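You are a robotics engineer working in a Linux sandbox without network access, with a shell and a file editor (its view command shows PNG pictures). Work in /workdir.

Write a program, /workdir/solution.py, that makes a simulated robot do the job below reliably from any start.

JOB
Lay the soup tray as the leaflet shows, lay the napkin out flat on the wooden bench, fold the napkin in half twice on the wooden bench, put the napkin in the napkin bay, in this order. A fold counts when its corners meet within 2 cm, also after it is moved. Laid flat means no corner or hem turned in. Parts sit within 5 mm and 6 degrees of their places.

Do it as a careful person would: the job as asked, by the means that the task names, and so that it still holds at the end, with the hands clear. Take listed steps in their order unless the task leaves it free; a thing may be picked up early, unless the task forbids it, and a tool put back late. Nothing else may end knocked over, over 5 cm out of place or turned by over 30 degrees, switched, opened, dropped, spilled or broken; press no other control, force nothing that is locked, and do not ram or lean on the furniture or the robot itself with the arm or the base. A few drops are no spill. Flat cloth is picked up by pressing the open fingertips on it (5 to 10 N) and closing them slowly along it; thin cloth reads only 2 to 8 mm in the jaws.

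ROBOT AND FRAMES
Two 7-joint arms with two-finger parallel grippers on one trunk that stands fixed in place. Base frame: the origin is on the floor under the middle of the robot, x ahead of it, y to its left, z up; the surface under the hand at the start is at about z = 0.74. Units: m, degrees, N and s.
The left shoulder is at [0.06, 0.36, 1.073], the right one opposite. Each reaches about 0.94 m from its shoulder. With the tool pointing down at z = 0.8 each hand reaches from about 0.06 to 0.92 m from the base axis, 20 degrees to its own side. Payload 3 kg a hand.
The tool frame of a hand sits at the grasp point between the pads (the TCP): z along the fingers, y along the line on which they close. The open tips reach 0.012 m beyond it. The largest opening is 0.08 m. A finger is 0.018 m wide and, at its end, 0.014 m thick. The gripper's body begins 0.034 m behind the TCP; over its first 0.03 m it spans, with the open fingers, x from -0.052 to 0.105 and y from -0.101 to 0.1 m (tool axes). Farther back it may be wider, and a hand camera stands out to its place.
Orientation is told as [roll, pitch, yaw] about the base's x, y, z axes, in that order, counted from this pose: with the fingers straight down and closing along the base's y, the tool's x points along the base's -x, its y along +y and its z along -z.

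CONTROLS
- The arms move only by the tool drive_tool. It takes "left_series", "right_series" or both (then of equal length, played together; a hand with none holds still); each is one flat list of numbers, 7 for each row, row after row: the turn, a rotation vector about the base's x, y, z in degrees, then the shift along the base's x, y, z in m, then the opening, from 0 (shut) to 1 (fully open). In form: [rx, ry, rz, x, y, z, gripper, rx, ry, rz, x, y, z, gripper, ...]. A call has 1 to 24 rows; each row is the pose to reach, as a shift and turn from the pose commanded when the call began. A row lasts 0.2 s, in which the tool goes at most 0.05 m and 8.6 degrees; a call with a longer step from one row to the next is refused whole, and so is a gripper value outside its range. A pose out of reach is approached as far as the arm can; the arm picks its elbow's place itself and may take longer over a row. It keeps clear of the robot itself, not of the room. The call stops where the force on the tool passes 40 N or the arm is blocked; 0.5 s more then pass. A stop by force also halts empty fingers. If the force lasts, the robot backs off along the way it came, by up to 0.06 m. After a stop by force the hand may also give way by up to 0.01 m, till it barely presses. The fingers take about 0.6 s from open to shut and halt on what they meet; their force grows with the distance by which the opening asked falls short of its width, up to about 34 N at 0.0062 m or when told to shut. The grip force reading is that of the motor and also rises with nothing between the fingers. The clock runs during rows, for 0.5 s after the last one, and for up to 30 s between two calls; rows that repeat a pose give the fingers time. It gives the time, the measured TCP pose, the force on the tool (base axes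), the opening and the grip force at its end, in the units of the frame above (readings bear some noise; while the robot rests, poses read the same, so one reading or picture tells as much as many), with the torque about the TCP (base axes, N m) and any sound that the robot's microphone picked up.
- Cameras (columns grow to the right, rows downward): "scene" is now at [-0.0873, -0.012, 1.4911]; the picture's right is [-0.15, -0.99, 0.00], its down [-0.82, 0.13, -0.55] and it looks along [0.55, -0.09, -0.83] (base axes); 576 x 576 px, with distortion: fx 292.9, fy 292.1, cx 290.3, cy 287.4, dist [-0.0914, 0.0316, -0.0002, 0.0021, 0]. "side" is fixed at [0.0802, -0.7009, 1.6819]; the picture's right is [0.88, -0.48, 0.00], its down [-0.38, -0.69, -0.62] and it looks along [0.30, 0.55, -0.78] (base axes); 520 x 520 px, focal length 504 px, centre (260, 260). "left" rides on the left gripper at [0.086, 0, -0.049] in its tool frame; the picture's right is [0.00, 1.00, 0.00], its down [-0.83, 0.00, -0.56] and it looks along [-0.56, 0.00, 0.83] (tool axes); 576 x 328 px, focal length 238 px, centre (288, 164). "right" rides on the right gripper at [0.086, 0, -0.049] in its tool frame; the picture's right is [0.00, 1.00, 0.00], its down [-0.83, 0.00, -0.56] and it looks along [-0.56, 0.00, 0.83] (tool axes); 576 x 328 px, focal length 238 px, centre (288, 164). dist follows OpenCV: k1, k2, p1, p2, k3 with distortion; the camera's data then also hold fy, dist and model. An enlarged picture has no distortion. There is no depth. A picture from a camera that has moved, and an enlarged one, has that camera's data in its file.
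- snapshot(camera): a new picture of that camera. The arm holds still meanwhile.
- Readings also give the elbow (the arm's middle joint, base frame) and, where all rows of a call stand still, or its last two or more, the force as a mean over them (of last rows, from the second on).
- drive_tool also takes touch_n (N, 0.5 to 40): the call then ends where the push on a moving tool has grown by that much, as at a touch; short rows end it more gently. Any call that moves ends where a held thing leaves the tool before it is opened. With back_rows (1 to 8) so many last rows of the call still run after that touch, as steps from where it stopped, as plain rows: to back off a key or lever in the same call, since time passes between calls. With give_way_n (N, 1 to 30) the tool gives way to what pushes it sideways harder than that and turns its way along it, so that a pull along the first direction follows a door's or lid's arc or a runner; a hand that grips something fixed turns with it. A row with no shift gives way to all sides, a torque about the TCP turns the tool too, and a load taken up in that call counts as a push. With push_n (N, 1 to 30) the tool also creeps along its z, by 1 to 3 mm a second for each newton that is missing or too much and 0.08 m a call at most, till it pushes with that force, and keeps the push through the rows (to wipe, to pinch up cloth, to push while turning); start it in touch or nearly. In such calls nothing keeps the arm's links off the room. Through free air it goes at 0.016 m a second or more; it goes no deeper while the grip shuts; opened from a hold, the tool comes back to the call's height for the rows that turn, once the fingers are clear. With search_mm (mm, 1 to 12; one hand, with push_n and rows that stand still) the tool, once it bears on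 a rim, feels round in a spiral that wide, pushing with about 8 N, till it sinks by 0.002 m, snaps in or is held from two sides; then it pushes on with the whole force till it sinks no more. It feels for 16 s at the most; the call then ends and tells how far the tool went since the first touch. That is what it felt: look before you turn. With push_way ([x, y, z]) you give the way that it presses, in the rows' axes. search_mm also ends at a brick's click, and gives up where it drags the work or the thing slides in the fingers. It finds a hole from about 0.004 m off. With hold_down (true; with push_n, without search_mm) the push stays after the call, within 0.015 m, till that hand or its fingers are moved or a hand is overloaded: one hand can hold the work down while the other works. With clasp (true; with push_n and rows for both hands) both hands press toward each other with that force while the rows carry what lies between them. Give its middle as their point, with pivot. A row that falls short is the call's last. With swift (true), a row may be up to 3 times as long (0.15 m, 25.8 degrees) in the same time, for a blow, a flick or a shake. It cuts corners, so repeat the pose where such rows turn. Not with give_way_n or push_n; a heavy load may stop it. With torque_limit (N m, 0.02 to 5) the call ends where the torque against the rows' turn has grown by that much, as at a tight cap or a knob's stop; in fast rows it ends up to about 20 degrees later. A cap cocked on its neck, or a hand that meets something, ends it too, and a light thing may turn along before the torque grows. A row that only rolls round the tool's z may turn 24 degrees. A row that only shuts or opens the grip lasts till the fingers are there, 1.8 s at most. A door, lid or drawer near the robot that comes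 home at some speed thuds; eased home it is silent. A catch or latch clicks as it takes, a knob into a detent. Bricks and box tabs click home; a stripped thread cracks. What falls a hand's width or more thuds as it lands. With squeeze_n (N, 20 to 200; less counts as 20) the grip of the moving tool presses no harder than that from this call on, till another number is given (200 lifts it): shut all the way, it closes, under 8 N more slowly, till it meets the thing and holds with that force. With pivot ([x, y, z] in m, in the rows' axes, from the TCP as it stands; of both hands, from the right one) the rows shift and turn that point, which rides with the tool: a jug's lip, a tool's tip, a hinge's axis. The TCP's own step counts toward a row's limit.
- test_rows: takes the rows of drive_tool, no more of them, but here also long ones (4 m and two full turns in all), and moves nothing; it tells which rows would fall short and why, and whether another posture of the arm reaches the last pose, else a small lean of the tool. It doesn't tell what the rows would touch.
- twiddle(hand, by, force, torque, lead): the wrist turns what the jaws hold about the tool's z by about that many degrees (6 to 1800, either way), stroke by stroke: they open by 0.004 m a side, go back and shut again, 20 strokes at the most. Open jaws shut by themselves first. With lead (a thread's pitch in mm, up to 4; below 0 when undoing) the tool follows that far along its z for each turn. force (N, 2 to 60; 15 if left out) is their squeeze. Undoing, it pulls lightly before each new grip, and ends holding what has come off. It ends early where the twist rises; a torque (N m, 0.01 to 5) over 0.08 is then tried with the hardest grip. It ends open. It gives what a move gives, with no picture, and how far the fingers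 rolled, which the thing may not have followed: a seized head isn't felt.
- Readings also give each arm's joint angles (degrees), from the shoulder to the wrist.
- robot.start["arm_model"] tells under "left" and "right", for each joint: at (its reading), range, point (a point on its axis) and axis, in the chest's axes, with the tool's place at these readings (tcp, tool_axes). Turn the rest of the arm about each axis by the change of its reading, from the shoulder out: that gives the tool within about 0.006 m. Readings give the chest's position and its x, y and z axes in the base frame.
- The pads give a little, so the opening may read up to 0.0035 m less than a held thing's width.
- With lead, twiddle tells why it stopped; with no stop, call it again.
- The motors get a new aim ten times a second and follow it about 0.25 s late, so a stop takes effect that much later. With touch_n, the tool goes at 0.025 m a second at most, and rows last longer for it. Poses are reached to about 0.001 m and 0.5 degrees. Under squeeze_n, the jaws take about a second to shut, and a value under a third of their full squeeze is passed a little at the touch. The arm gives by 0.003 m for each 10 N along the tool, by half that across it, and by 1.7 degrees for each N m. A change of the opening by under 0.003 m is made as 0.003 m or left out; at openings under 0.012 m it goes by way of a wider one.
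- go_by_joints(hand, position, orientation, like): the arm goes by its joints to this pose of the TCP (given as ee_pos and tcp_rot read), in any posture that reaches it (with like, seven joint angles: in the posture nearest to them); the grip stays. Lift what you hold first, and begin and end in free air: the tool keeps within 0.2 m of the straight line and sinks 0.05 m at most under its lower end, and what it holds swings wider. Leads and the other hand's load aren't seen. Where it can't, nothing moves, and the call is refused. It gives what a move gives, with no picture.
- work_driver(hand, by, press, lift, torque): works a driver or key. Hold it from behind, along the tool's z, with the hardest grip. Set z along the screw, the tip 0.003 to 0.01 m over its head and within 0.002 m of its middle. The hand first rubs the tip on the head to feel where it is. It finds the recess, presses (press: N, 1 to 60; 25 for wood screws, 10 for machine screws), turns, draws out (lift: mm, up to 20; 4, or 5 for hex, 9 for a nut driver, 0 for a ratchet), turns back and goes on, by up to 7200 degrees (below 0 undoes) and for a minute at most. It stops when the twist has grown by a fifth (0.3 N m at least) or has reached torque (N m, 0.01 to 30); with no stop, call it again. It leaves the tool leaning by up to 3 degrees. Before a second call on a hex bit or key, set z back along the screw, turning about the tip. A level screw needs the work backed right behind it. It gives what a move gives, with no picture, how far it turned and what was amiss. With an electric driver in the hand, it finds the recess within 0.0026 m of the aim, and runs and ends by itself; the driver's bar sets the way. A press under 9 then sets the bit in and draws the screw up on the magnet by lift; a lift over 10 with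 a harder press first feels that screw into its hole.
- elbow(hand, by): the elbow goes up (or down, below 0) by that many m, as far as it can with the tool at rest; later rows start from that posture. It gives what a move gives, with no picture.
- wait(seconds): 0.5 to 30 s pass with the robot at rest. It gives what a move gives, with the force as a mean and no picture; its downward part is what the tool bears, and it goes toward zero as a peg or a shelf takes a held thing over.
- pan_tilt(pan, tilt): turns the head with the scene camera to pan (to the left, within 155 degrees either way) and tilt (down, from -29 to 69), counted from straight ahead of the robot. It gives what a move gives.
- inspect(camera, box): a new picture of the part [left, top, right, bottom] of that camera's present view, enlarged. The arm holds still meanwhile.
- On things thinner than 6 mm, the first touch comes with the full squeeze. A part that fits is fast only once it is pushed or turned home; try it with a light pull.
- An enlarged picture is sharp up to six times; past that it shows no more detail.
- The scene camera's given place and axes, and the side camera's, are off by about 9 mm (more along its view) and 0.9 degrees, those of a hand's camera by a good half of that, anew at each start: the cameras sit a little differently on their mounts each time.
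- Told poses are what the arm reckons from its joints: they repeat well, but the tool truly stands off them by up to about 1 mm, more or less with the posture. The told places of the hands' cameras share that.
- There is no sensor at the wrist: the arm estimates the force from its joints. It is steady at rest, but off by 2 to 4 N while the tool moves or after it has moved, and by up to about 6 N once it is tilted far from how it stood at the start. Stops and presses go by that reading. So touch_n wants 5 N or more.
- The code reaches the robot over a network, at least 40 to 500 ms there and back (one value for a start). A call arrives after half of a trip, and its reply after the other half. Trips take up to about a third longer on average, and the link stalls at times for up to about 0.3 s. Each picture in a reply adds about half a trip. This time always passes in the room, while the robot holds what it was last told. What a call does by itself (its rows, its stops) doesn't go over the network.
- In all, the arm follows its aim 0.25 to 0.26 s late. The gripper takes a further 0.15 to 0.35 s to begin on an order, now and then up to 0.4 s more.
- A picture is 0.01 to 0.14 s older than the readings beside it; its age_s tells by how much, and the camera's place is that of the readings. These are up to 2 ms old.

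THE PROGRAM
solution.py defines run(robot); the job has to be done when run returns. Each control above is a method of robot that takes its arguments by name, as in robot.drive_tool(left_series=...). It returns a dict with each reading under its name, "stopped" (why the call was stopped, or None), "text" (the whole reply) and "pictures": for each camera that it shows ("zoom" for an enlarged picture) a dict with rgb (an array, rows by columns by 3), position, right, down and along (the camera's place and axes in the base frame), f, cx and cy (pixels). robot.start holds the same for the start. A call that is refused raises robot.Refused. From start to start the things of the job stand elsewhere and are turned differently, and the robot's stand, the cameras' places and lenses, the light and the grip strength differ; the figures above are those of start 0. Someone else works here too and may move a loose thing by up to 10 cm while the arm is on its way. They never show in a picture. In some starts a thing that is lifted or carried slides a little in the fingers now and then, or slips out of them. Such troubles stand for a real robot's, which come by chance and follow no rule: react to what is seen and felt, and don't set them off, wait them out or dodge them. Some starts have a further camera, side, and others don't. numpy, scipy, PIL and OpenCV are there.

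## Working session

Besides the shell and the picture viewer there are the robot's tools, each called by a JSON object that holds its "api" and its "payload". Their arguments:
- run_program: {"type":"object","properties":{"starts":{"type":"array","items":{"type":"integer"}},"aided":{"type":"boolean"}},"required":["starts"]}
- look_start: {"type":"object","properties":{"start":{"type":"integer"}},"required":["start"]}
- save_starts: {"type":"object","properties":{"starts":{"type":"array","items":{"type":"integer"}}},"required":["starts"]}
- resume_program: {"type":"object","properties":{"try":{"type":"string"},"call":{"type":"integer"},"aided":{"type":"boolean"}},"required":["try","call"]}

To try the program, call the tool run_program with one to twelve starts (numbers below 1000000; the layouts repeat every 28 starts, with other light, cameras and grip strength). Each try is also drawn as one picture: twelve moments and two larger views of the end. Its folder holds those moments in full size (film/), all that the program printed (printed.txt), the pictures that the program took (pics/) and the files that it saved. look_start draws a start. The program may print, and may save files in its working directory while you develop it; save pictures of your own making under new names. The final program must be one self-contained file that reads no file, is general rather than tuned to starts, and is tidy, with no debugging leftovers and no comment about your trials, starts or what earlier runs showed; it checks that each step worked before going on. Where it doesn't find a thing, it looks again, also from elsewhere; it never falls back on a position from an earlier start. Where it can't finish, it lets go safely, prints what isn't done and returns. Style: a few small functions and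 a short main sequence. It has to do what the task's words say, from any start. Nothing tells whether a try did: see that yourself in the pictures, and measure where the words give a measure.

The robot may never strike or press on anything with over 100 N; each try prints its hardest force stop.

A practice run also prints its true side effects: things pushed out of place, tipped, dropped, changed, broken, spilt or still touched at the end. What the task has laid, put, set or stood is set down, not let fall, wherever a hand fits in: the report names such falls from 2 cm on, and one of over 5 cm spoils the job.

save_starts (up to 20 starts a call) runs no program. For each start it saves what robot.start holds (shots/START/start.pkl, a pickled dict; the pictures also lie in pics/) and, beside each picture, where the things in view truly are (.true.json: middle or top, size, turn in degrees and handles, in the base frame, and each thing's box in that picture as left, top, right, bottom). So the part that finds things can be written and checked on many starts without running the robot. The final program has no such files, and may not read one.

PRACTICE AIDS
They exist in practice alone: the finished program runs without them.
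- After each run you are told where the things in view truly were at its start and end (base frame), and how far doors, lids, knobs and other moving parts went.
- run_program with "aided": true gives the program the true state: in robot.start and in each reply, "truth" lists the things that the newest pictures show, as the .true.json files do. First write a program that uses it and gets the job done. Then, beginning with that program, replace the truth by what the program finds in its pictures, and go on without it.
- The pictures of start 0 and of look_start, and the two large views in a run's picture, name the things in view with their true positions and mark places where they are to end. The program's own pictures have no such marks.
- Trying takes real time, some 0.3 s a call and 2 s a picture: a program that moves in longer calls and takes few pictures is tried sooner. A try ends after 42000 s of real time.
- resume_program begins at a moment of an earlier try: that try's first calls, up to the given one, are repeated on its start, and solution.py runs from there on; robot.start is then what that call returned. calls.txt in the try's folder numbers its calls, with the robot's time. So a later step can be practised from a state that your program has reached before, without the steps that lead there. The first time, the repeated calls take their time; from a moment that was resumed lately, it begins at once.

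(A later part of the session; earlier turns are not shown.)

```bash
cd /workdir && cp solution.py final_111.py && cp -r part part_111 && grep -n "note" solution.py; cat part/70_napkin.py; cat dev/cloth_run.py
```

```text
875:    def note_clutter(self, views):
894:            self.note_clutter(views)


# ---------------------------------------------------------------- seeing the napkin

SIDE, PIXEL = 0.30, 0.001


def line_through(points):
    """The line that fits these points best, in homogeneous form."""
    dx, dy, x, y = cv2.fitLine(np.float32(points * 1000), cv2.DIST_HUBER, 2, 0.01, 0.01)[:, 0]
    return np.cross([x / 1000, y / 1000, 1], [dx, dy, 0])


class Sheet:
    """The napkin as seen from straight above. Its outline runs anticlockwise, in steps of 4 mm."""

    def __init__(self, view, middle, z):
        self.view, self.z, self.corner = view, z, np.asarray(middle[:2]) - 0.4
        tint, free = (ground(view, image, z, self.corner, (800, 800), PIXEL) for image in (view.tint, view.free))
        self.white = ramp(tint[..., 0], 0.8, 0.2).astype(np.float32)
        red = cv2.morphologyEx(np.uint8((tint[..., 0] > 0.4) & (tint[..., 1] < 0.05)) & free, cv2.MORPH_OPEN, np.ones((3, 3)))
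        cloth = (tint[..., 0] - 2 * tint[..., 1] > 0.36) & cv2.dilate(red, disc(0.014)) & free
        cloth = cv2.morphologyEx(cloth, cv2.MORPH_CLOSE, disc(0.014))
        rim = max(cv2.findContours(cloth, cv2.RETR_EXTERNAL, cv2.CHAIN_APPROX_NONE)[0], key=cv2.contourArea, default=np.zeros((1, 1, 2), int))
        self.mask = cv2.fillPoly(np.zeros_like(cloth), [rim], 1)
        self.share = self.mask.sum() * (PIXEL / SIDE) ** 2
        self.whole = not (cv2.dilate(self.mask, disc(0.008)) > free).any()
        rim = gaussian_filter1d(self.corner + PIXEL * rim[:, 0, ::-1], 2.5, axis=0, mode="wrap")
        run = np.r_[0, np.cumsum(np.linalg.norm(np.diff(rim, axis=0), axis=1))]
        self.outline = np.array([np.interp(np.arange(0, run[-1] + 1e-6, 0.004), run, rim[:, k]) for k in (0, 1)]).T
        self.inward = unit(np.roll(self.outline, -2, 0) - np.roll(self.outline, 2, 0))[:, ::-1] * [-1, 1]
        self.middle = (self.outline.min(0) + self.outline.max(0)) / 2

    def sample(self, image, xy):
        return map_coordinates(image, np.moveaxis((xy - self.corner) / PIXEL, -1, 0), order=1)

    def enlarged(self, arms, xy, reach):
        """What lies within reach of this place, from an enlarged picture of the left camera, which has not moved since."""
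        pixels = self.view.project(np.array([at(xy + reach * towards(a), self.z) for a in range(0, 360, 45)]))
        part = np.clip([pixels.min(0), pixels.max(0)], 0, self.view.free.shape[::-1])
        require(np.ptp(part, axis=0).min() > 20, "the napkin's corner is not to be seen")
        return Sheet(arms.look("left", [int(value) for value in part.ravel()]), xy, self.z)

    def bluntness(self, xy, out):
        """The tip that the corner about here, which points along out, would have if it were sharp, and how far it falls short of that."""
        points = self.corner + PIXEL * np.argwhere(self.mask)
        points = points[np.linalg.norm(points - xy, axis=1) < 0.06]
        require(len(points), "the napkin's corner is not to be seen")
        axes, reach = towards(heading(out) + np.array([-45, 45])).T, (points @ out).max()
        tip = (points[points @ out > reach - 0.01] @ axes.T).max(0) @ axes
        return tip, tip @ out - reach

    def hems(self):
        """How much each place of the outline is a hem: red at first, with a white line running along behind."""
        depths = np.arange(0.008, 0.043, 0.002)
        inward = unit(gaussian_filter1d(self.inward, 2, axis=0, mode="wrap"))
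        across = self.sample(self.white * self.mask, self.outline[:, None] + depths[:, None] * inward[:, None])
        across = uniform_filter1d(across, 10, axis=0, mode="wrap")
        return ramp(across[:, depths > 0.024].max(1) - across[:, depths < 0.021].max(1), 0.2, 0.5)

    def grain(self):
        """How much each place of the outline runs along the lines of the pattern."""
        dx, dy = np.gradient(cv2.GaussianBlur(self.white, (0, 0), 2)) * cv2.erode(self.mask, disc(0.012))
        size, bearing = np.hypot(dx, dy), 4 * np.arctan2(dy, dx)
        total, cos, sin = (self.sample(cv2.GaussianBlur(size * part, (0, 0), 12), self.outline + 0.02 * self.inward)
                           for part in (1, np.cos(bearing), np.sin(bearing)))
        bearing = 4 * np.arctan2(*gaussian_filter1d(self.inward, 3, axis=0, mode="wrap").T[::-1])
        return ramp((cos * np.cos(bearing) + sin * np.sin(bearing)) / (total + 1e-6), 0.1, 0.5)

    def tips(self):
        """The square corners of the outline that look like the napkin's own: {place in the outline: point}."""
        outline, depths, tips = self.outline, np.arange(0.006, 0.058, 0.002), {}
        lines = [np.exp(-((depths - margin) / 0.005) ** 2) for margin in np.arange(0.024, 0.043, 0.003)]
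        jut = ((np.roll(outline, 8, 0) / 2 + np.roll(outline, -8, 0) / 2 - outline) * self.inward).sum(1)
        for k in np.flatnonzero((jut > 0.012) & (jut == maximum_filter1d(jut, 11, mode="wrap"))):
            ahead, behind = (outline[(k + way * np.array([3, 7, 12])) % len(outline)] for way in (1, -1))
            a, b = unit(ahead[2] - ahead[0]), unit(behind[2] - behind[0])
            if 55 < angle(a, b) < 125:
                point = ahead[1] + a * np.linalg.solve(np.c_[a, -b], behind[1] - ahead[1])[0]
                white = self.sample(self.white * self.mask, point + depths[:, None, None] * a + depths[:, None] * b)
                if max(np.corrcoef(white.ravel(), np.maximum.outer(p, q).ravel())[0, 1] for p in lines for q in lines) > 0.62:
                    tips[k] = point
        return tips

    def corner_near(self, xy, ways):
        """The corner about here between the edges that face these two ways, or None."""
        axes = towards(np.array(ways)).T
        near = (self.outline - xy) @ axes.T
        near = near[abs(near).max(1) < 0.08]
        tip = near[near.sum(1).argmax()] if len(near) else np.ones(2)
        return xy + near[np.linalg.norm(near - tip, axis=1) < 0.009].max(0) @ axes if abs(tip).max() < 0.05 else None

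    def corners(self, line):
        """The corners of the quadrangle that fits the outline, anticlockwise; the first side runs about along line."""
        slope = -cv2.minAreaRect(np.float32(self.outline * [1000, -1000]))[2]
        slope += 90 * round((line - slope) / 90)
        lines = []
        for a in slope + np.arange(0, 360, 90):
            along, depth = (self.outline @ np.array([towards(a), towards(a + 90)]).T).T
            along, depth = ramp(along, along.min(), along.max()), ramp(depth, depth.min(), depth.max())
            lines.append(line_through(self.outline[(abs(along - 0.5) < 0.36) & (depth < 0.4)]))
        crossings = np.cross(np.roll(lines, 1, axis=0), lines)
        return crossings[:, :2] / crossings[:, 2:]


def make_way(bench, xy):
    """Take the right hand well aside if the left one is to work at a place on its side."""
    if xy[1] < 0.08:
        bench.rest("right")


def look_at_napkin(bench, xy, span=0.42):
    """The napkin as the left camera shows it from above, sought from this place on."""
    for place in (xy, (0.75, bench.left - 0.2), (0.45, bench.left - 0.22), bench.tray, (0.8, bench.left - 0.25)):
        for _ in range(5):
            make_way(bench, place)
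            yaw, slant = (30, 5) if place[1] < -0.05 else (0, np.clip((place[0] - 0.55) * 120, 0, 30))
            view = bench.view("left", place[:2] + 0.1 * span * towards(yaw), span, yaw, slant)
            sheet = Sheet(view.without(bench.pieces), place, FLOOR if bench.is_on_tray(place) else BENCH + 0.001)
            note_sheet(sheet)  # DEV
            if sheet.share < 0.06:
                break
            if sheet.whole and distance(sheet.middle, place) < 0.12:
                return sheet
            place, span = sheet.middle + 0.5 * (not sheet.whole) * (sheet.middle - place[:2]), min(span + 0.03, 0.5)
        else:
            return sheet
    raise Unfinished("the napkin was not found")
import re as _re
def start_no(robot):
    m=_re.search(r'start(\d+)',_os.getcwd())
    key=tuple(np.round(robot.start['left_ee_pos'],3))
    return int(m[1]) if m else _STARTS.get(key,0)
def setup(robot):
    _D['watch']=True
    bench=Bench(Arms(robot))
    robot.pan_tilt(pan=22,tilt=52)
    bench.rest("right"); bench.find_tray("left"); bench.find_edges(); bench.rest("left")
    bench.find_tray("right"); bench.find_leaflet(); bench.travel("right",*STANDBY)
    for step in LAYING: bench.pieces.append(place_of(bench,step))
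    _pickle.dump(dict(tray=bench.tray,leaflet=bench.leaflet,front=bench.front,left=bench.left,mount=bench.arms.mount,wood=bench.arms.wood),open('bench.pkl','wb'))
    return bench
_look=look_at_napkin
def look_at_napkin(bench,xy,span=0.42):
    sheet=_look(bench,xy,span)
    if span<0.35 and sheet.share<0.6:
        p=sheet.view.project(np.c_[sheet.outline,np.full(len(sheet.outline),BENCH+.005)]); a,b=p.min(0)-12,p.max(0)+12
        with contextlib.suppress(Exception): bench.arms.look('left',[int(max(a[0],0)),int(max(a[1],0)),int(min(b[0],576)),int(min(b[1],328))]); note('  zoom',_D['n'])
    return sheet
def run(robot):
    global PLEAT,FOOT
    s=start_no(robot); note('start',s,_os.getcwd())
    _D['limit']=1250; _D['snaps']=('in bay',)
    bench=setup(robot)
    try:
        while _D['sim']<_D['limit']-330: serve_napkin(bench); note('DONE')
    except Unfinished as trouble: note('UNFINISHED',trouble)
    except Exception:
        import traceback; note('CRASH',traceback.format_exc())
_ORDER=[0,1,3,5,7,11,12,13,15,20,21,22]
_STARTS={(0.496, 0.175, 1.02): 0, (0.518, 0.177, 1.041): 1, (0.601, 0.231, 1.052): 2, (0.539, 0.196, 1.068): 3, (0.577, 0.224, 1.039): 4, (0.5, 0.152, 0.999): 5, (0.602, 0.341, 1.073): 6, (0.406, 0.056, 1.067): 7, (0.508, 0.179, 1.046): 8, (0.632, 0.28, 1.065): 9, (0.546, 0.287, 1.076): 10, (0.437, 0.278, 1.038): 11, (0.613, 0.281, 1.048): 12, (0.541, 0.272, 1.045): 13, (0.594, 0.186, 0.999): 14, (0.601, 0.212, 1.014): 15, (0.477, 0.274, 1.029): 16, (0.605, 0.242, 1.035): 17, (0.596, 0.336, 0.978): 18, (0.629, 0.187, 1.016): 19, (0.54, 0.174, 1.031): 20, (0.581, 0.255, 1.047): 21, (0.65, 0.253, 1.061): 22, (0.619, 0.213, 0.978): 23, (0.637, 0.162, 1.003): 24, (0.577, 0.165, 1.036): 25, (0.564, 0.221, 0.999): 26, (0.492, 0.18, 1.069): 27}
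```

View /workdir/runs/111_start56/film.png

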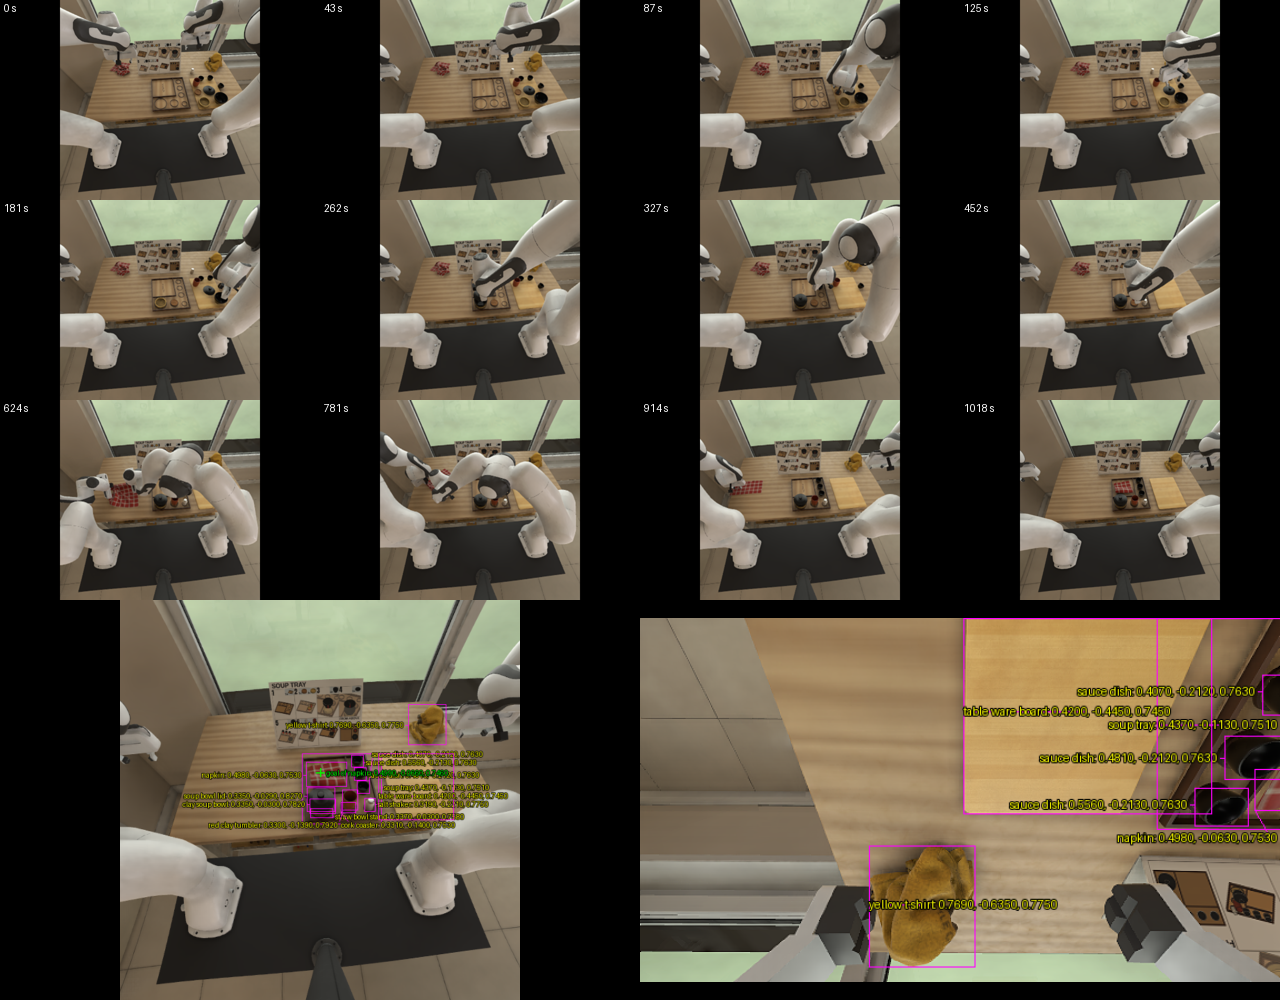

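```bash
cd /workdir && cat part/80_holding.py
```

```text
# ---------------------------------------------------------------- handling the napkin

# The fingers, opened by GAPE, gather a pleat that is PLEAT wide, FOOT from the hem and INSET from the corner.
GAPE, PLEAT, FOOT, INSET = 0.046, 0.038, 0.019, 0.011
PUSH, FIRM_PUSH, PLUMB = 9, 16, [0, 0, -1]
DROP = SIDE - PLEAT - FOOT
HANG = DROP + 0.035
# A lay by two hands: how far the hands are out from its end, how high, and how far they lean.
# It begins SWEEP behind, so that the lower hem is brushed along the bench.
SWEEP, AMIDST = DROP + 0.06, 0.12
SLOPE = [(0.015 - SWEEP, DROP - 0.005, 0), (-0.228, 0.223, 0), (-0.167, 0.165, 0), (-0.107, 0.108, -17), (-0.047, 0.05, -34)]
LANDING = [(-0.01, 0.03, -34), (-0.003, 0.022, -31), (0, 0.014, -27), (0, 0.009, -22), (0, 0.007, 5)]
STANDBY = (np.array([0.38, -0.18, 1.03]), tool(60))


def fingertips(xy, z, rotation, way=0, tilt=0):
    """The pose with the fingertips z above this place of the bench and the hand leant by tilt towards way."""
    rotation = turn(at(towards(way + 90), 0), tilt) @ rotation
    return at(xy, BENCH + z) - 0.012 * rotation[:, 2], rotation


class Hold:
    """Both hands at a hem, half a span from its middle. line runs from right to left hand, way out over the hem."""

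    def __init__(self, middle, line, side, half):
        self.middle, self.line, self.side, self.half, self.way = np.asarray(middle), line, side, half, line + 90 * side
        self.ends = dict(zip(HANDS, middle + half * np.outer([1, -1], towards(line))))

    @classmethod
    def between(cls, a, b, inset=0.0):
        """The hold on the hem from a to b that has the cloth on its left."""
        line = (heading(b - a) + 22) % 180 - 22
        return cls((a + b) / 2, line, -np.sign(towards(line) @ (b - a)), distance(a, b) / 2 - inset)

    def to(self, middle, line):
        return Hold(middle, line, self.side, self.half)

    def within(self, hem, shift):
        """This hold on that wider one: at its right end (shift -1), in its middle (0) or at its left end (1)."""
        return self.to(hem.middle + shift * (hem.half - self.half) * towards(hem.line), hem.line)

    def wider(self, by):
        return Hold(self.middle, self.line, self.side, self.half + by)

    def reversed(self):
        """The hold that has the shut fingers in the same places and faces the other way."""
        return Hold(self.middle - 2 * (PLEAT + FOOT) * towards(self.way), self.line, -self.side, self.half)

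    def corners(self):
        return dict(zip(HANDS, self.middle + (self.half + INSET) * np.outer([1, -1], towards(self.line))))

    def lean(self, hand, xy, z=0.0, tilt=0):
        """How far this hand leans away from the other one at this place, for room and reach."""
        reach = max(distance(xy + 0.207 * np.sin(np.radians(a)) * towards(self.way), SHOULDER[hand]) for a in (tilt, max(tilt, 0)))
        return max(15 * ramp(self.half, 0.11, 0.06), 20 * ramp(reach, 0.765, 0.83),
                   22 * ramp(self.half, 0.125, 0.09) * ramp(self.line, 85, 60) * (z > 0.085))

    def poses(self, out=0.0, z=0.0, tilt=0, opening=0.0):
        """The inner fingers behind the pleat, or so far out from there. The hands lean about the cloth that they grip."""
        poses = {}
        for hand, outward in zip(HANDS, (self.line, self.line + 180)):
            xy = self.ends[hand] + (out + opening / 2 - PLEAT - FOOT) * towards(self.way)
            lean = self.lean(hand, xy, z, tilt)
            offset = 0.009 * np.sin(np.radians(lean))
            pose = fingertips(xy - offset * towards(outward), z + offset, tool(outward + 180, -lean), self.way, tilt)
            poses[hand] = eased(hand, *pose) if z > 0.05 else pose
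        return poses

    def footed(self):
        """The hold, drawn in till the lowest edge of each leaning finger is where its middle was."""
        left, right = (0.007 * ramp(self.lean(hand, xy - (FOOT + PLEAT / 2) * towards(self.way)), 0, 10) for hand, xy in self.ends.items())
        return Hold(self.middle + (right - left) / 2 * towards(self.line), self.line, self.side, self.half - (left + right) / 2)

    def astride(self, z, tilt=0):
        """The open fingers over the place of the pleat."""
        return self.footed().poses((PLEAT - GAPE) / 2, z, tilt, GAPE)

    def __str__(self):  # DEV
        return _fmt((self.middle, float(self.line), int(self.side), self.half))  # DEV


def awkwardness(relief, poses):
    """The cost of these poses by room, by reach, and by how near the right hand is to the left shoulder."""
    cost = 0
    for hand, (position, rotation) in poses.items():
        strained = strain(hand, position, rotation)
        cost += relief.crowding(hand_points(GAPE) @ rotation.T + position) + 1.5 * strained ** 2 + 40 * max(strained - 0.9, 0)
    return cost + (150 * max(0.34 - off_left_shoulder(*poses["right"], (0, 0.207)), 0) if "right" in poses else 0)


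def off_left_shoulder(position, rotation, backs=(0.207,)):
    """How far the wrist, or the nearest of these places behind the fingers, is from the left shoulder."""
    return min(distance(position - back * rotation[:, 2], SHOULDER["left"]) for back in backs)


def effort(relief, poses):
    """The cost of pressing in these poses; near its shoulder the left arm judders when it presses on cloth."""
    apart = off_left_shoulder(*poses["left"]) if "left" in poses else 1
    return awkwardness(relief, poses) + 100 * max(0.475 - apart, 0) + 700 * max(0.415 - apart, 0)


def crossing(hold, out=0.0):
    """The cost of the right arm's coming near the left one, with the hands so far out from this hold."""
    x, y = hold.middle + (out - PLEAT - FOOT) * towards(hold.way)
    excess = [(y - 0.26 - 0.0042 * hold.line) / 0.025, (x - 0.56 - 0.006 * hold.line) / 0.03, (20 - hold.line) / 20, (hold.line - 120) / 20]
    return np.sum(np.maximum(excess, 0) ** 2)


def hold_effort(relief, hold):
    return effort(relief, hold.astride(0.008)) + crossing(hold)


def hang_effort(hold, out):
    """The cost of holding the napkin up so far out from this hold."""
    poses = hold.poses(out, HANG)
    stretched, (x, y, _) = max(stretch(hand, *pose) for hand, pose in poses.items()), poses["right"][0]
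    return 40 * max(stretched - 0.75, 0) + crossing(hold, out) / 2 + 500 * (max(0.26 - x, 0) + max(y - 0.39, 0))


def is_free(bench, relief, points, margin):
    """Whether all these places are on the bare bench."""
    on_bench = (points[:, 0] > bench.front + margin) & (points[:, 1] < bench.left - margin)
    return on_bench.all() and relief.grown[(-1, *cells(points))].max() < BENCH + 0.005


def creases(corners):
    """The holds that pinch the flat napkin up along one of its two middle lines, to be drawn out to either side."""
    middles = (corners + np.roll(corners, -1, 0)) / 2
    holds = [Hold.between(middles[k], middles[k - 2], INSET) for k in range(4)]
    return [hold.to(hold.middle + (FOOT + PLEAT / 2) * towards(hold.way), hold.line) for hold in holds]


def survey(bench, pitch=0.025):
    """The places where the napkin can be spread: for each, by the way that a hem faces, its cost, its hold and the cost of halving it."""
    relief, squares = bench.relief(), []
    points = box((-0.155, -0.155, 0), (0.155, 0.155, 0), 0.03)
    for x, y, slope in itertools.product(np.arange(0.18, 0.4, pitch), np.arange(0.17, 0.46, pitch), range(0, 90, 10)):
        middle = np.array([bench.front + x, bench.left - y])
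        if is_free(bench, relief, on_tray([*middle, slope], points), 0.015):
            corners = middle + SIDE / 2 ** 0.5 * towards(slope - 45 + np.arange(0, 360, 90)).T
            hems = [Hold.between(corners[k], corners[k - 3], INSET) for k in range(4)]
            halving = [hold_effort(relief, hold) for hold in creases(corners)[:2]]
            squares.append({slope + 90 * k: (hold_effort(relief, hem), hem, halving[k % 2]) for k, hem in enumerate(hems)})
    return squares if len(squares) > 120 or pitch < 0.015 else survey(bench, pitch / 2)


def holding(arms):
    return [hand for hand in HANDS if arms.opening[hand] == 0 and 0.0006 < arms.width(hand) < 0.03]


def has_brought(arms, poses, within):
    """Whether both hands are this near to their poses and still hold the cloth."""
    return holding(arms) == list(HANDS) and all(np.linalg.norm(arms.pose(hand)[0] - poses[hand][0]) < within for hand in HANDS)


def hover(bench, poses, opening):
    """Bring the hands to these poses from above, one after the other and each in its natural posture."""
    arms, middle = bench.arms, np.mean([position for position, _ in poses.values()], axis=0)
    for hand, (position, rotation) in poses.items():
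        above = eased(hand, at(position + 0.05 * unit(position - middle), BENCH + 0.17), rotation)
        bench.travel(hand, *above, opening)
        arms.repose(hand, *above)
    lower = {hand: (at(position, max(position[2], BENCH + 0.06)), rotation) for hand, (position, rotation) in poses.items()}
    require(not arms.go(lower, poses, hold=1), "the hands cannot get to the napkin")


def press(arms, hands):
    """Let the fingertips sink from just above the cloth till they bear on it."""
    for rows, push in ((5, 7), (3, PUSH), (3, PUSH), (3, PUSH), (3, PUSH)):
        before = [arms.pose(hand)[0][2] for hand in hands]
        require(not arms.go({hand: () for hand in hands}, rows=rows, push_n=push, push_way=PLUMB), "the fingers met something hard")
        if push == PUSH and all(z - arms.pose(hand)[0][2] < 0.0015 or arms.state[hand + "_contact_force"][2] > 7 for z, hand in zip(before, hands)):
            break
    require(all(arms.pose(hand)[0][2] < BENCH + 0.037 for hand in hands), "something hard lies under the napkin")


def work_fingers(arms, hands, opening, outward, push=PUSH):
    """Open or close the fingers slowly while they press; with outward, only the finger on that side moves."""
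    goal = {}
    for hand in hands:
        position, rotation = arms.pose(hand)
        goal[hand] = position + (opening - arms.opening[hand]) / 2 * (rotation[:2, 1] @ outward) * rotation[:, 1], None, opening
    arms.go(goal, rows=10, hold=2 * (opening > 0.012), push_n=push, push_way=PLUMB)


def pinch(arms, hands, outward):
    """Press the open fingertips on the cloth, close them slowly along it and grip what they have gathered."""
    press(arms, hands)
    work_fingers(arms, hands, 0.008, outward)
    arms.go({hand: (arms.pose(hand)[0] + 0.001 * UP, None, 0.0) for hand in hands}, hold=2)
    if any(arms.state[hand + "_grip_force"] < 15 for hand in hands):
        arms.go({hand: (arms.pose(hand)[0] + 0.002 * UP,) for hand in hands}, hold=3)
    if weak := [hand for hand in holding(arms) if arms.state[hand + "_grip_force"] < 8]:
        arms.go({hand: (None, None, 0.014) for hand in weak}, hold=1)
        arms.go({hand: (None, None, 0.0) for hand in weak}, hold=4)
        note("WEAK", weak, [arms.state[hand + "_grip_force"] for hand in weak])  # DEV
    note_cloth(arms, "pinched")  # DEV
    arms.misses = 0 if holding(arms) == list(hands) else arms.misses + 1
    if arms.misses and len(hands) == 2:
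        press(arms, hands)
        work_fingers(arms, hands, GAPE, outward)
    require(not arms.misses, "the fingers missed the napkin")


def lower_cloth(bench, hands):
    """Lower the cloth that these hands hold onto the bench, well in from its edges. Returns why that stopped, or None."""
    relief, poses = bench.relief(), {hand: bench.arms.pose(hand) for hand in hands}
    middle = np.mean([position for position, _ in poses.values()], axis=0)
    shift = (middle[2] > BENCH + 0.1) * at(np.clip(middle[:2], (bench.front + 0.2, -1), (1, bench.left - 0.13)) - middle[:2], 0)
    drop = max(-max(relief.rise(hand_points(GAPE) @ r.T + p + shift)[1] for p, r in poses.values()) - 0.006, 0)
    return bench.arms.go(*({hand: (p + shift - z * UP,) for hand, (p, _) in poses.items()} for z in (0, drop)), step=0.03)


def part_arms(arms):
    """Give room to arms that are in each other's way."""
    for hand, shift in (("left", (0, 0.05, 0.03)), ("right", (0, -0.04, 0.005))):
        stopped = arms.go({hand: (arms.pose(hand)[0] + shift,)}, step=0.02)
        note("PART", hand, stopped)  # DEV


def withdraw(bench):
    """Set down any cloth that is still held, open the fingers, and take the hands up and the right one away."""
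    arms = bench.arms
    if holding(arms) and lower_cloth(bench, holding(arms)) and holding(arms) == list(HANDS):
        arms.go({"right": (None, None, 0.03)}, rows=3)
        bench.travel("right", *STANDBY)
        lower_cloth(bench, ["left"])
    if holding(arms):
        arms.go({hand: (None, None, 0.03) for hand in holding(arms)}, rows=3)
    for _ in range(4):
        low = {hand: arms.pose(hand) for hand in HANDS if arms.pose(hand)[0][2] < BENCH + 0.12}
        lift = [{hand: (at(position, BENCH + heights[hand]) - 0.02 * rotation[:, 2],) for hand, (position, rotation) in low.items()}
                for heights in ({"left": 0.08, "right": 0.08}, {"left": 0.17, "right": 0.11})]
        if not low or not arms.go(*lift, rows=2) or arms.pose("right")[0][1] < 0.15:
            break
        part_arms(arms)
    if arms.pose("right")[0][1] > STANDBY[0][1] + 0.02:
        bench.travel("right", *STANDBY)


def aim_at_corners(bench, hold):
    """The hold on the two corners that the hands' cameras show about at those of this one."""
    corners = [Sheet(bench.look(hand), xy, BENCH + 0.001).corner_near(xy, (hold.way, heading(xy - hold.middle)))
               for hand, xy in hold.corners().items()]
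    note_corners(hold, corners)  # DEV
    require(all(corner is not None for corner in corners), "the napkin's corners are not where they should be")
    return Hold((corners[0] + corners[1]) / 2, heading(corners[0] - corners[1]), hold.side, distance(*corners) / 2 - INSET)


def take(arms, hold, outward):
    """Pinch up a pleat with both hands; after a miss, with more weight on one finger or the other. Returns the hold that they have."""
    tilt = (0, 0.7, -0.7)[arms.misses % 3]
    require(not arms.go(hold.astride(0.012, tilt), hold=1), "the hands cannot get to the napkin")
    pinch(arms, HANDS, outward)
    return hold.footed()


def carry(arms, hold, end, out, height, tilt=0):
    """Turn the hold till the arms do not cross, lift the napkin to this height, and bring it so far out from this end."""
    way = [hold.poses(z=0.04)]
    if hold.line < (55 if height > 0.2 else 35):
        pivot = hold.ends["right"] + 0.3 * (end.middle - hold.middle)
        way += [hold.to(pivot + hold.half * towards(line), line).poses(z=0.09) for line in np.linspace(hold.line, 60, 4)[1:]]
        hold = hold.to(pivot + hold.half * towards(60), 60)
    start = hold.to(hold.middle - (height - 0.2) * 0.7 * towards(hold.way), hold.line)
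    shift = end.middle + out * towards(end.way) - start.middle
    shares = np.linspace(0, 1, int(max(abs(end.line - start.line) / 15, np.linalg.norm(shift) / 0.08)) + 2)
    way += [end.to(start.middle + s * shift, start.line + s * (end.line - start.line)).poses(0, height, s * tilt) for s in shares]
    if arms.go(*way, step=0.04, hold=2) and holding(arms) == list(HANDS):
        arms.go(way[-1], step=0.04)
    note_cloth(arms, "hang")  # DEV
    if not has_brought(arms, way[-1], 0.025):
        arms.go(start.poses(z=min(arms.pose("left")[0][2] - BENCH, height)), step=0.04)
        raise Unfinished("the napkin could not be carried")


def widest(hold):
    """The hold, as wide as drawing its hem taut can make it."""
    return hold.wider(min(0.03, SIDE / 2 - INSET + 0.008 - hold.half))


def draw_taut(arms, end, out):
    """Move the hands apart till the hem between them is taut. Returns the hold with that span."""
    def span(poses):
        return distance(*(position for position, _ in poses))

    def reached():
        return wide.wider((span(map(arms.pose, HANDS)) - span(wide.poses(out, HANG).values())) / 2)

    wide = widest(end)
    arms.go(wide.poses(out, HANG), step=0.0015, touch_n=5)
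    if 0 < (short := SIDE / 2 - INSET + 0.004 - reached().half) < 0.008:
        arms.go(reached().wider(short).poses(out, HANG), step=0.001, touch_n=5)
    note("taut", end.half, reached().half - end.half, arms.state["stopped"] is not None)  # DEV
    return reached().wider(-0.001)


def shake(arms, hold, out):
    """Shake the hanging napkin, so that what is turned in at its lower hem falls open."""
    note_cloth(arms, "unshaken")  # DEV
    arms.go(*5 * [hold.poses(out + 0.07, HANG), hold.poses(out - 0.07, HANG)], hold.poses(out, HANG), step=0.15, hold=3, swift=True)
    note_cloth(arms, "shaken")  # DEV


def set_down(arms, end):
    """Set the held hem down with its foot outwards, step back with the inner fingers, and draw the pleat flat with the outer ones."""
    outward = towards(end.way)
    arms.go(*(end.poses(*step) for step in LANDING), step=0.02, hold=1)
    require(has_brought(arms, end.poses(*LANDING[-1]), 0.01), "the napkin could not be set down")
    press(arms, HANDS)
    work_fingers(arms, HANDS, 0.036, -outward)
    level = {hand: (arms.pose(hand)[0] + at(0.001 * outward, -0.002), rotation) for hand, (_, rotation) in end.poses().items()}
    arms.go(level, rows=3, hold=3, push_n=FIRM_PUSH, push_way=PLUMB)
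    work_fingers(arms, HANDS, 0.078, outward, FIRM_PUSH)
    note_snap(arms, "opened", end)  # DEV
```

```bash
cd /workdir && python dev/t68.py 103 2>&1 | cut -c1-200 | head -40; cat dev/t70.py | head -30
```

```text
103_25       d13 427 g13 [1.6, 2.1] S1  3 |S2 v70  4 xy 4 z1,1,3,2 |S3 v75  6 xy 4 z1,1,6,3 w [2.3, 3.2] napkin did not
103_32       d13 428 g13 [4.6, 1.5] S1  4 |S2 v32 17 xy11 z15,1,1,2 |S3 v37 29 xy25 z22,0,1,1 w [2.6, 6.2] 
103_33       d13 424 g13 [3.3, 1.9] S1 15 |S2 v33 10 xy 6 z1,10,1,1 |S3 v38 11 xy 8 z1,11,1,2 w [2.4, 3.3] 
103_33       d13 424 g13 [2.9, 3.2] S1  8 |S2 v74 11 xy10 z2,6,1,2 |S3 v79  8 xy 8 z2,8,1,3 w [2.4, 3.3] 
103_35       d13 426 g13 [4.3, 2.1] S1  3 |S2 v63 167 xy167 z2,1,1,31 w [2.0] second fold is
103_40       d13 429 g13 [1.9, 1.7] S1  9 |S2 v33 34 xy34 z3,2,30,5 |S3 v38 40 xy40 z2,1,24,3 w [2.3, 3.5] 
103_40       d13 419 g13 [1.7, 2.0] S1 29 |S2 v64 33 xy30 z16,15,23,8 |S3 v69 38 xy38 z5,3,12,8 w [2.3, 13.0] 
103_41       d13 429 g13 [1.5, 0.7] S1  4 |S2 v44 57 xy50 z29,1,1,1 |S3 v49 38 xy24 z31,1,2,1 w [2.6, 4.3] 
103_44       d13 430 g13 [1.9, 2.1] S1  6 |S2 v78 13 xy13 z7,1,2,1 |S3 v83 15 xy14 z7,2,3,1 w [2.3, 3.4] 
103_46       d13 424 g13 [2.5, 3.6] S1  8 |S2 v74 11 xy 9 z1,2,7,6 |S3 v79  6 xy 6 z1,2,3,5 w [2.3, 3.2] 
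103_48       d13 420 g13 [3.0, 4.1] S1 19 |S2 v47 26 xy20 z1,1,18,17 |S3 v52 22 xy22 z2,1,7,5 w [2.2, 3.3] 
103_49       d13 415 g13 [2.3, 2.1] S1 47 |S2 v29 48 xy46 z1,5,14,1 |S3 v34 22 xy22 z1,2,5,1 w [2.3, 3.2] 
103_49       d13 428 g13 [2.5, 1.4] S1  6 |S2 v70  7 xy 7 z1,1,4,2 |S3 v75  7 xy 7 z2,1,5,3 w [9.9, 3.2] 
"""bay stage trace: corners relative to the bottom layer at each step"""
import sys,re,glob,numpy as np
def D(K): return np.linalg.norm(K[:,None]-K,axis=2)
for r in sys.argv[1:]:
  for d in sorted(glob.glob('/workdir/runs/%s_start*'%r)):
    on=False
    for l in open(d+'/log.txt').read().splitlines():
        K=np.array(eval(m[1])) if (m:=re.search(r' K (\[\[.*\]\])',l)) else None
        if l.startswith('STAGE 2') and K is not None:
            on=D(K).max()<=20; o=np.argsort(K[:,2],kind='stable'); s='%-7s S2 %2d'%(d.split('/')[-1].replace('start',''),D(K).max()); last=None
        elif not on: continue
        elif l.startswith(' sheet') and K is not None: last=K
        elif l.startswith('edge'): jut=float(l.split()[1])*1000; E=last
        elif l.startswith('  face') and K is not None:
            s+=' jut%2d z%s g%2d|w%.1f g%2d'%(jut,(E[o,2]-740).tolist() if E is not None else '',D(E).max() if E is not None else 0,float(re.search(r'\((\S+)',l)[1])*1000,D(K).max()); F=K
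        elif l.startswith(('  over bay','  in bay','  open')) and K is not None: s+=' %2d'%D(K).max()
        elif l.startswith('STAGE 3') and K is not None:
            on=False; g=D(K).max(); print(s.replace(', ',','),'=> %d'%g,((K[o]-K[o[0]])[1:].tolist().__repr__().replace(' ','') if g>16 else ''))
        elif l.startswith('TROUBLE'): on=False; print(s,l[:40])
```

```bash
cd /workdir && python tools/seq.py 103 | sed -E 's/2H\(sc[0-9.]+ //g; s/v[0-9]+:0?//g' | grep -A1 -E "start(39|50|46|35)" | cut -c1-1300
```

```text
start35 .28 1H .34 L86 s-1 w169 c1 .64 L8 s-1 w167 c2 .73 L0 s-1 w276 c2 1.02 !the napkin's corner is turned un 1.02 L49 s1 w276 c2 1.01 !the napkin's corner is turned un 1.02 L51 s1 w281 c2 .83 L49 s1 w276 c2 1.01 **S0 t=666 [303,298,308,298,427,427] .52 **S1 t=717 [303,3,306,2,304,305] .34 **S2 t=765 [167,3,35,166,167,33] !uneven .33 L0 s-1 w121 c2 .39 L4 s1 w124 c1 .52 L64 s-1 w186 c1 .77 L4 s-1 w258 c1 1.02 L49 s-1 w278 c2 1.02
start39 .36 1H !miss .37 1H .55 L92 s-1 w223 c1 !carry .52 L92 s-1 w246 c1 .87 L88 s1 w280 c2 .96 L68 s1 w272 c2 .97 L69 s-1 w275 c2 .93 L0 s-1 w191 c1 .93 1H .31 L61 s1 w168 c0 .31 L80 s-1 w205 c0 .47 L82 s-1 w223 c0 .59 L6 s-1 w160 c1 .77 1H .32 1H .29 1H .42 L16 s-1 w130 c0 .61 L79 s-1 w137 c1 .59 L73 s1 w173 c2 !the fingers met something hard .59 L71 s1 w174 c2 .65 L69 s1 w175 c2 .67
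start40 .28 1H .38 1H .29 1H .36 L59 s1 w164 c1 .84 L47 s-1 w281 c2 1.03 **S0 t=342 [302,303,301,304,427,429] .53 **S1 t=400 [5,303,9,302,301,304] .26 **S2 t=446 [5,31,34,35,30,31] .21 **S3 t=516 [1,26,36,40,26,40] DONE .20 1H .42 L30 s1 w209 c0 .65 L56 s-1 w279 c2 1.03 **S0 t=764 [303,304,298,303,434,420] .52 **S1 t=823 [299,7,278,30,305,273] .27 **S2 t=872 [8,9,34,30,8,31] .22 **S3 t=941 [5,9,38,36,9,36] DONE
--
start46 .38 1H .34 L43 s1 w142 c0 .44 1H .40 L42 s1 w143 c0 .35 L70 s1 w220 c0 .34 L78 s-1 w271 c0 .44 L103 s1 w203 c0 .45 L55 s1 w170 c0 .60 L59 s1 w193 c1 .65 L48 s-1 w144 c2 .58 L9 s1 w248 c2 1.01 L59 s1 w276 c2 1.01 L59 s1 w277 c2 .75 L66 s1 w277 c2 1.03 **S0 t=1078 [305,302,302,302,432,424] .52 **S1 t=1129 [5,304,8,304,309,299] .26 **S2 t=1170 [5,11,10,11,10,7] .24 **S3 t=1227 [2,5,7,5,4,4] DONE
start48 .30 1H .39 1H .47 L95 s-1 w174 c0 .46 L16 s-1 w171 c0 .46 L83 s-1 w147 c0 .77 L-1 s-1 w157 c0 .90 L6 s-1 w271 c2 1.01 !the napkin's corner is turned un 1.01 L49 s1 w276 c2 1.01 **S0 t=618 [299,306,303,296,430,420] .53 **S1 t=676 [6,305,20,286,304,287] .26 **S2 t=723 [5,18,15,26,18,24] .23 **S3 t=785 [3,7,19,23,6,20] DONE .22 1H !miss .22 1H .17 1H !miss .16 1H !miss .16 1H !miss .15 1H .28 L69 s-1 w129 c2 !miss .28 L72 s-1 w130 c1 .33 L95 s-1 w185 c1 .34 1H .38 1H .52 L87 s-1 w168 c0 .60
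--
start50 .33 1H .37 L8 s-1 w138 c0 .45 L90 s-1 w154 c1 .39 1H .32 L68 s-1 w242 c0 .49 L101 s1 w239 c1 .86 L71 s1 w275 c2 1.01 L69 s1 w280 c2 1.02 L69 s1 w281 c2 .76 L74 s1 w280 c2 1.01 L69 s-1 w282 c2 .99 !the napkin's corner is turned un .99 L67 s-1 w276 c2 .99 !the napkin's corner is turned un 1.00 L69 s1 w280 c2 .76 L69 s1 w277 c2 1.01 L70 s1 w280 c2 1.01 L69 s1 w279 c2 .75
```

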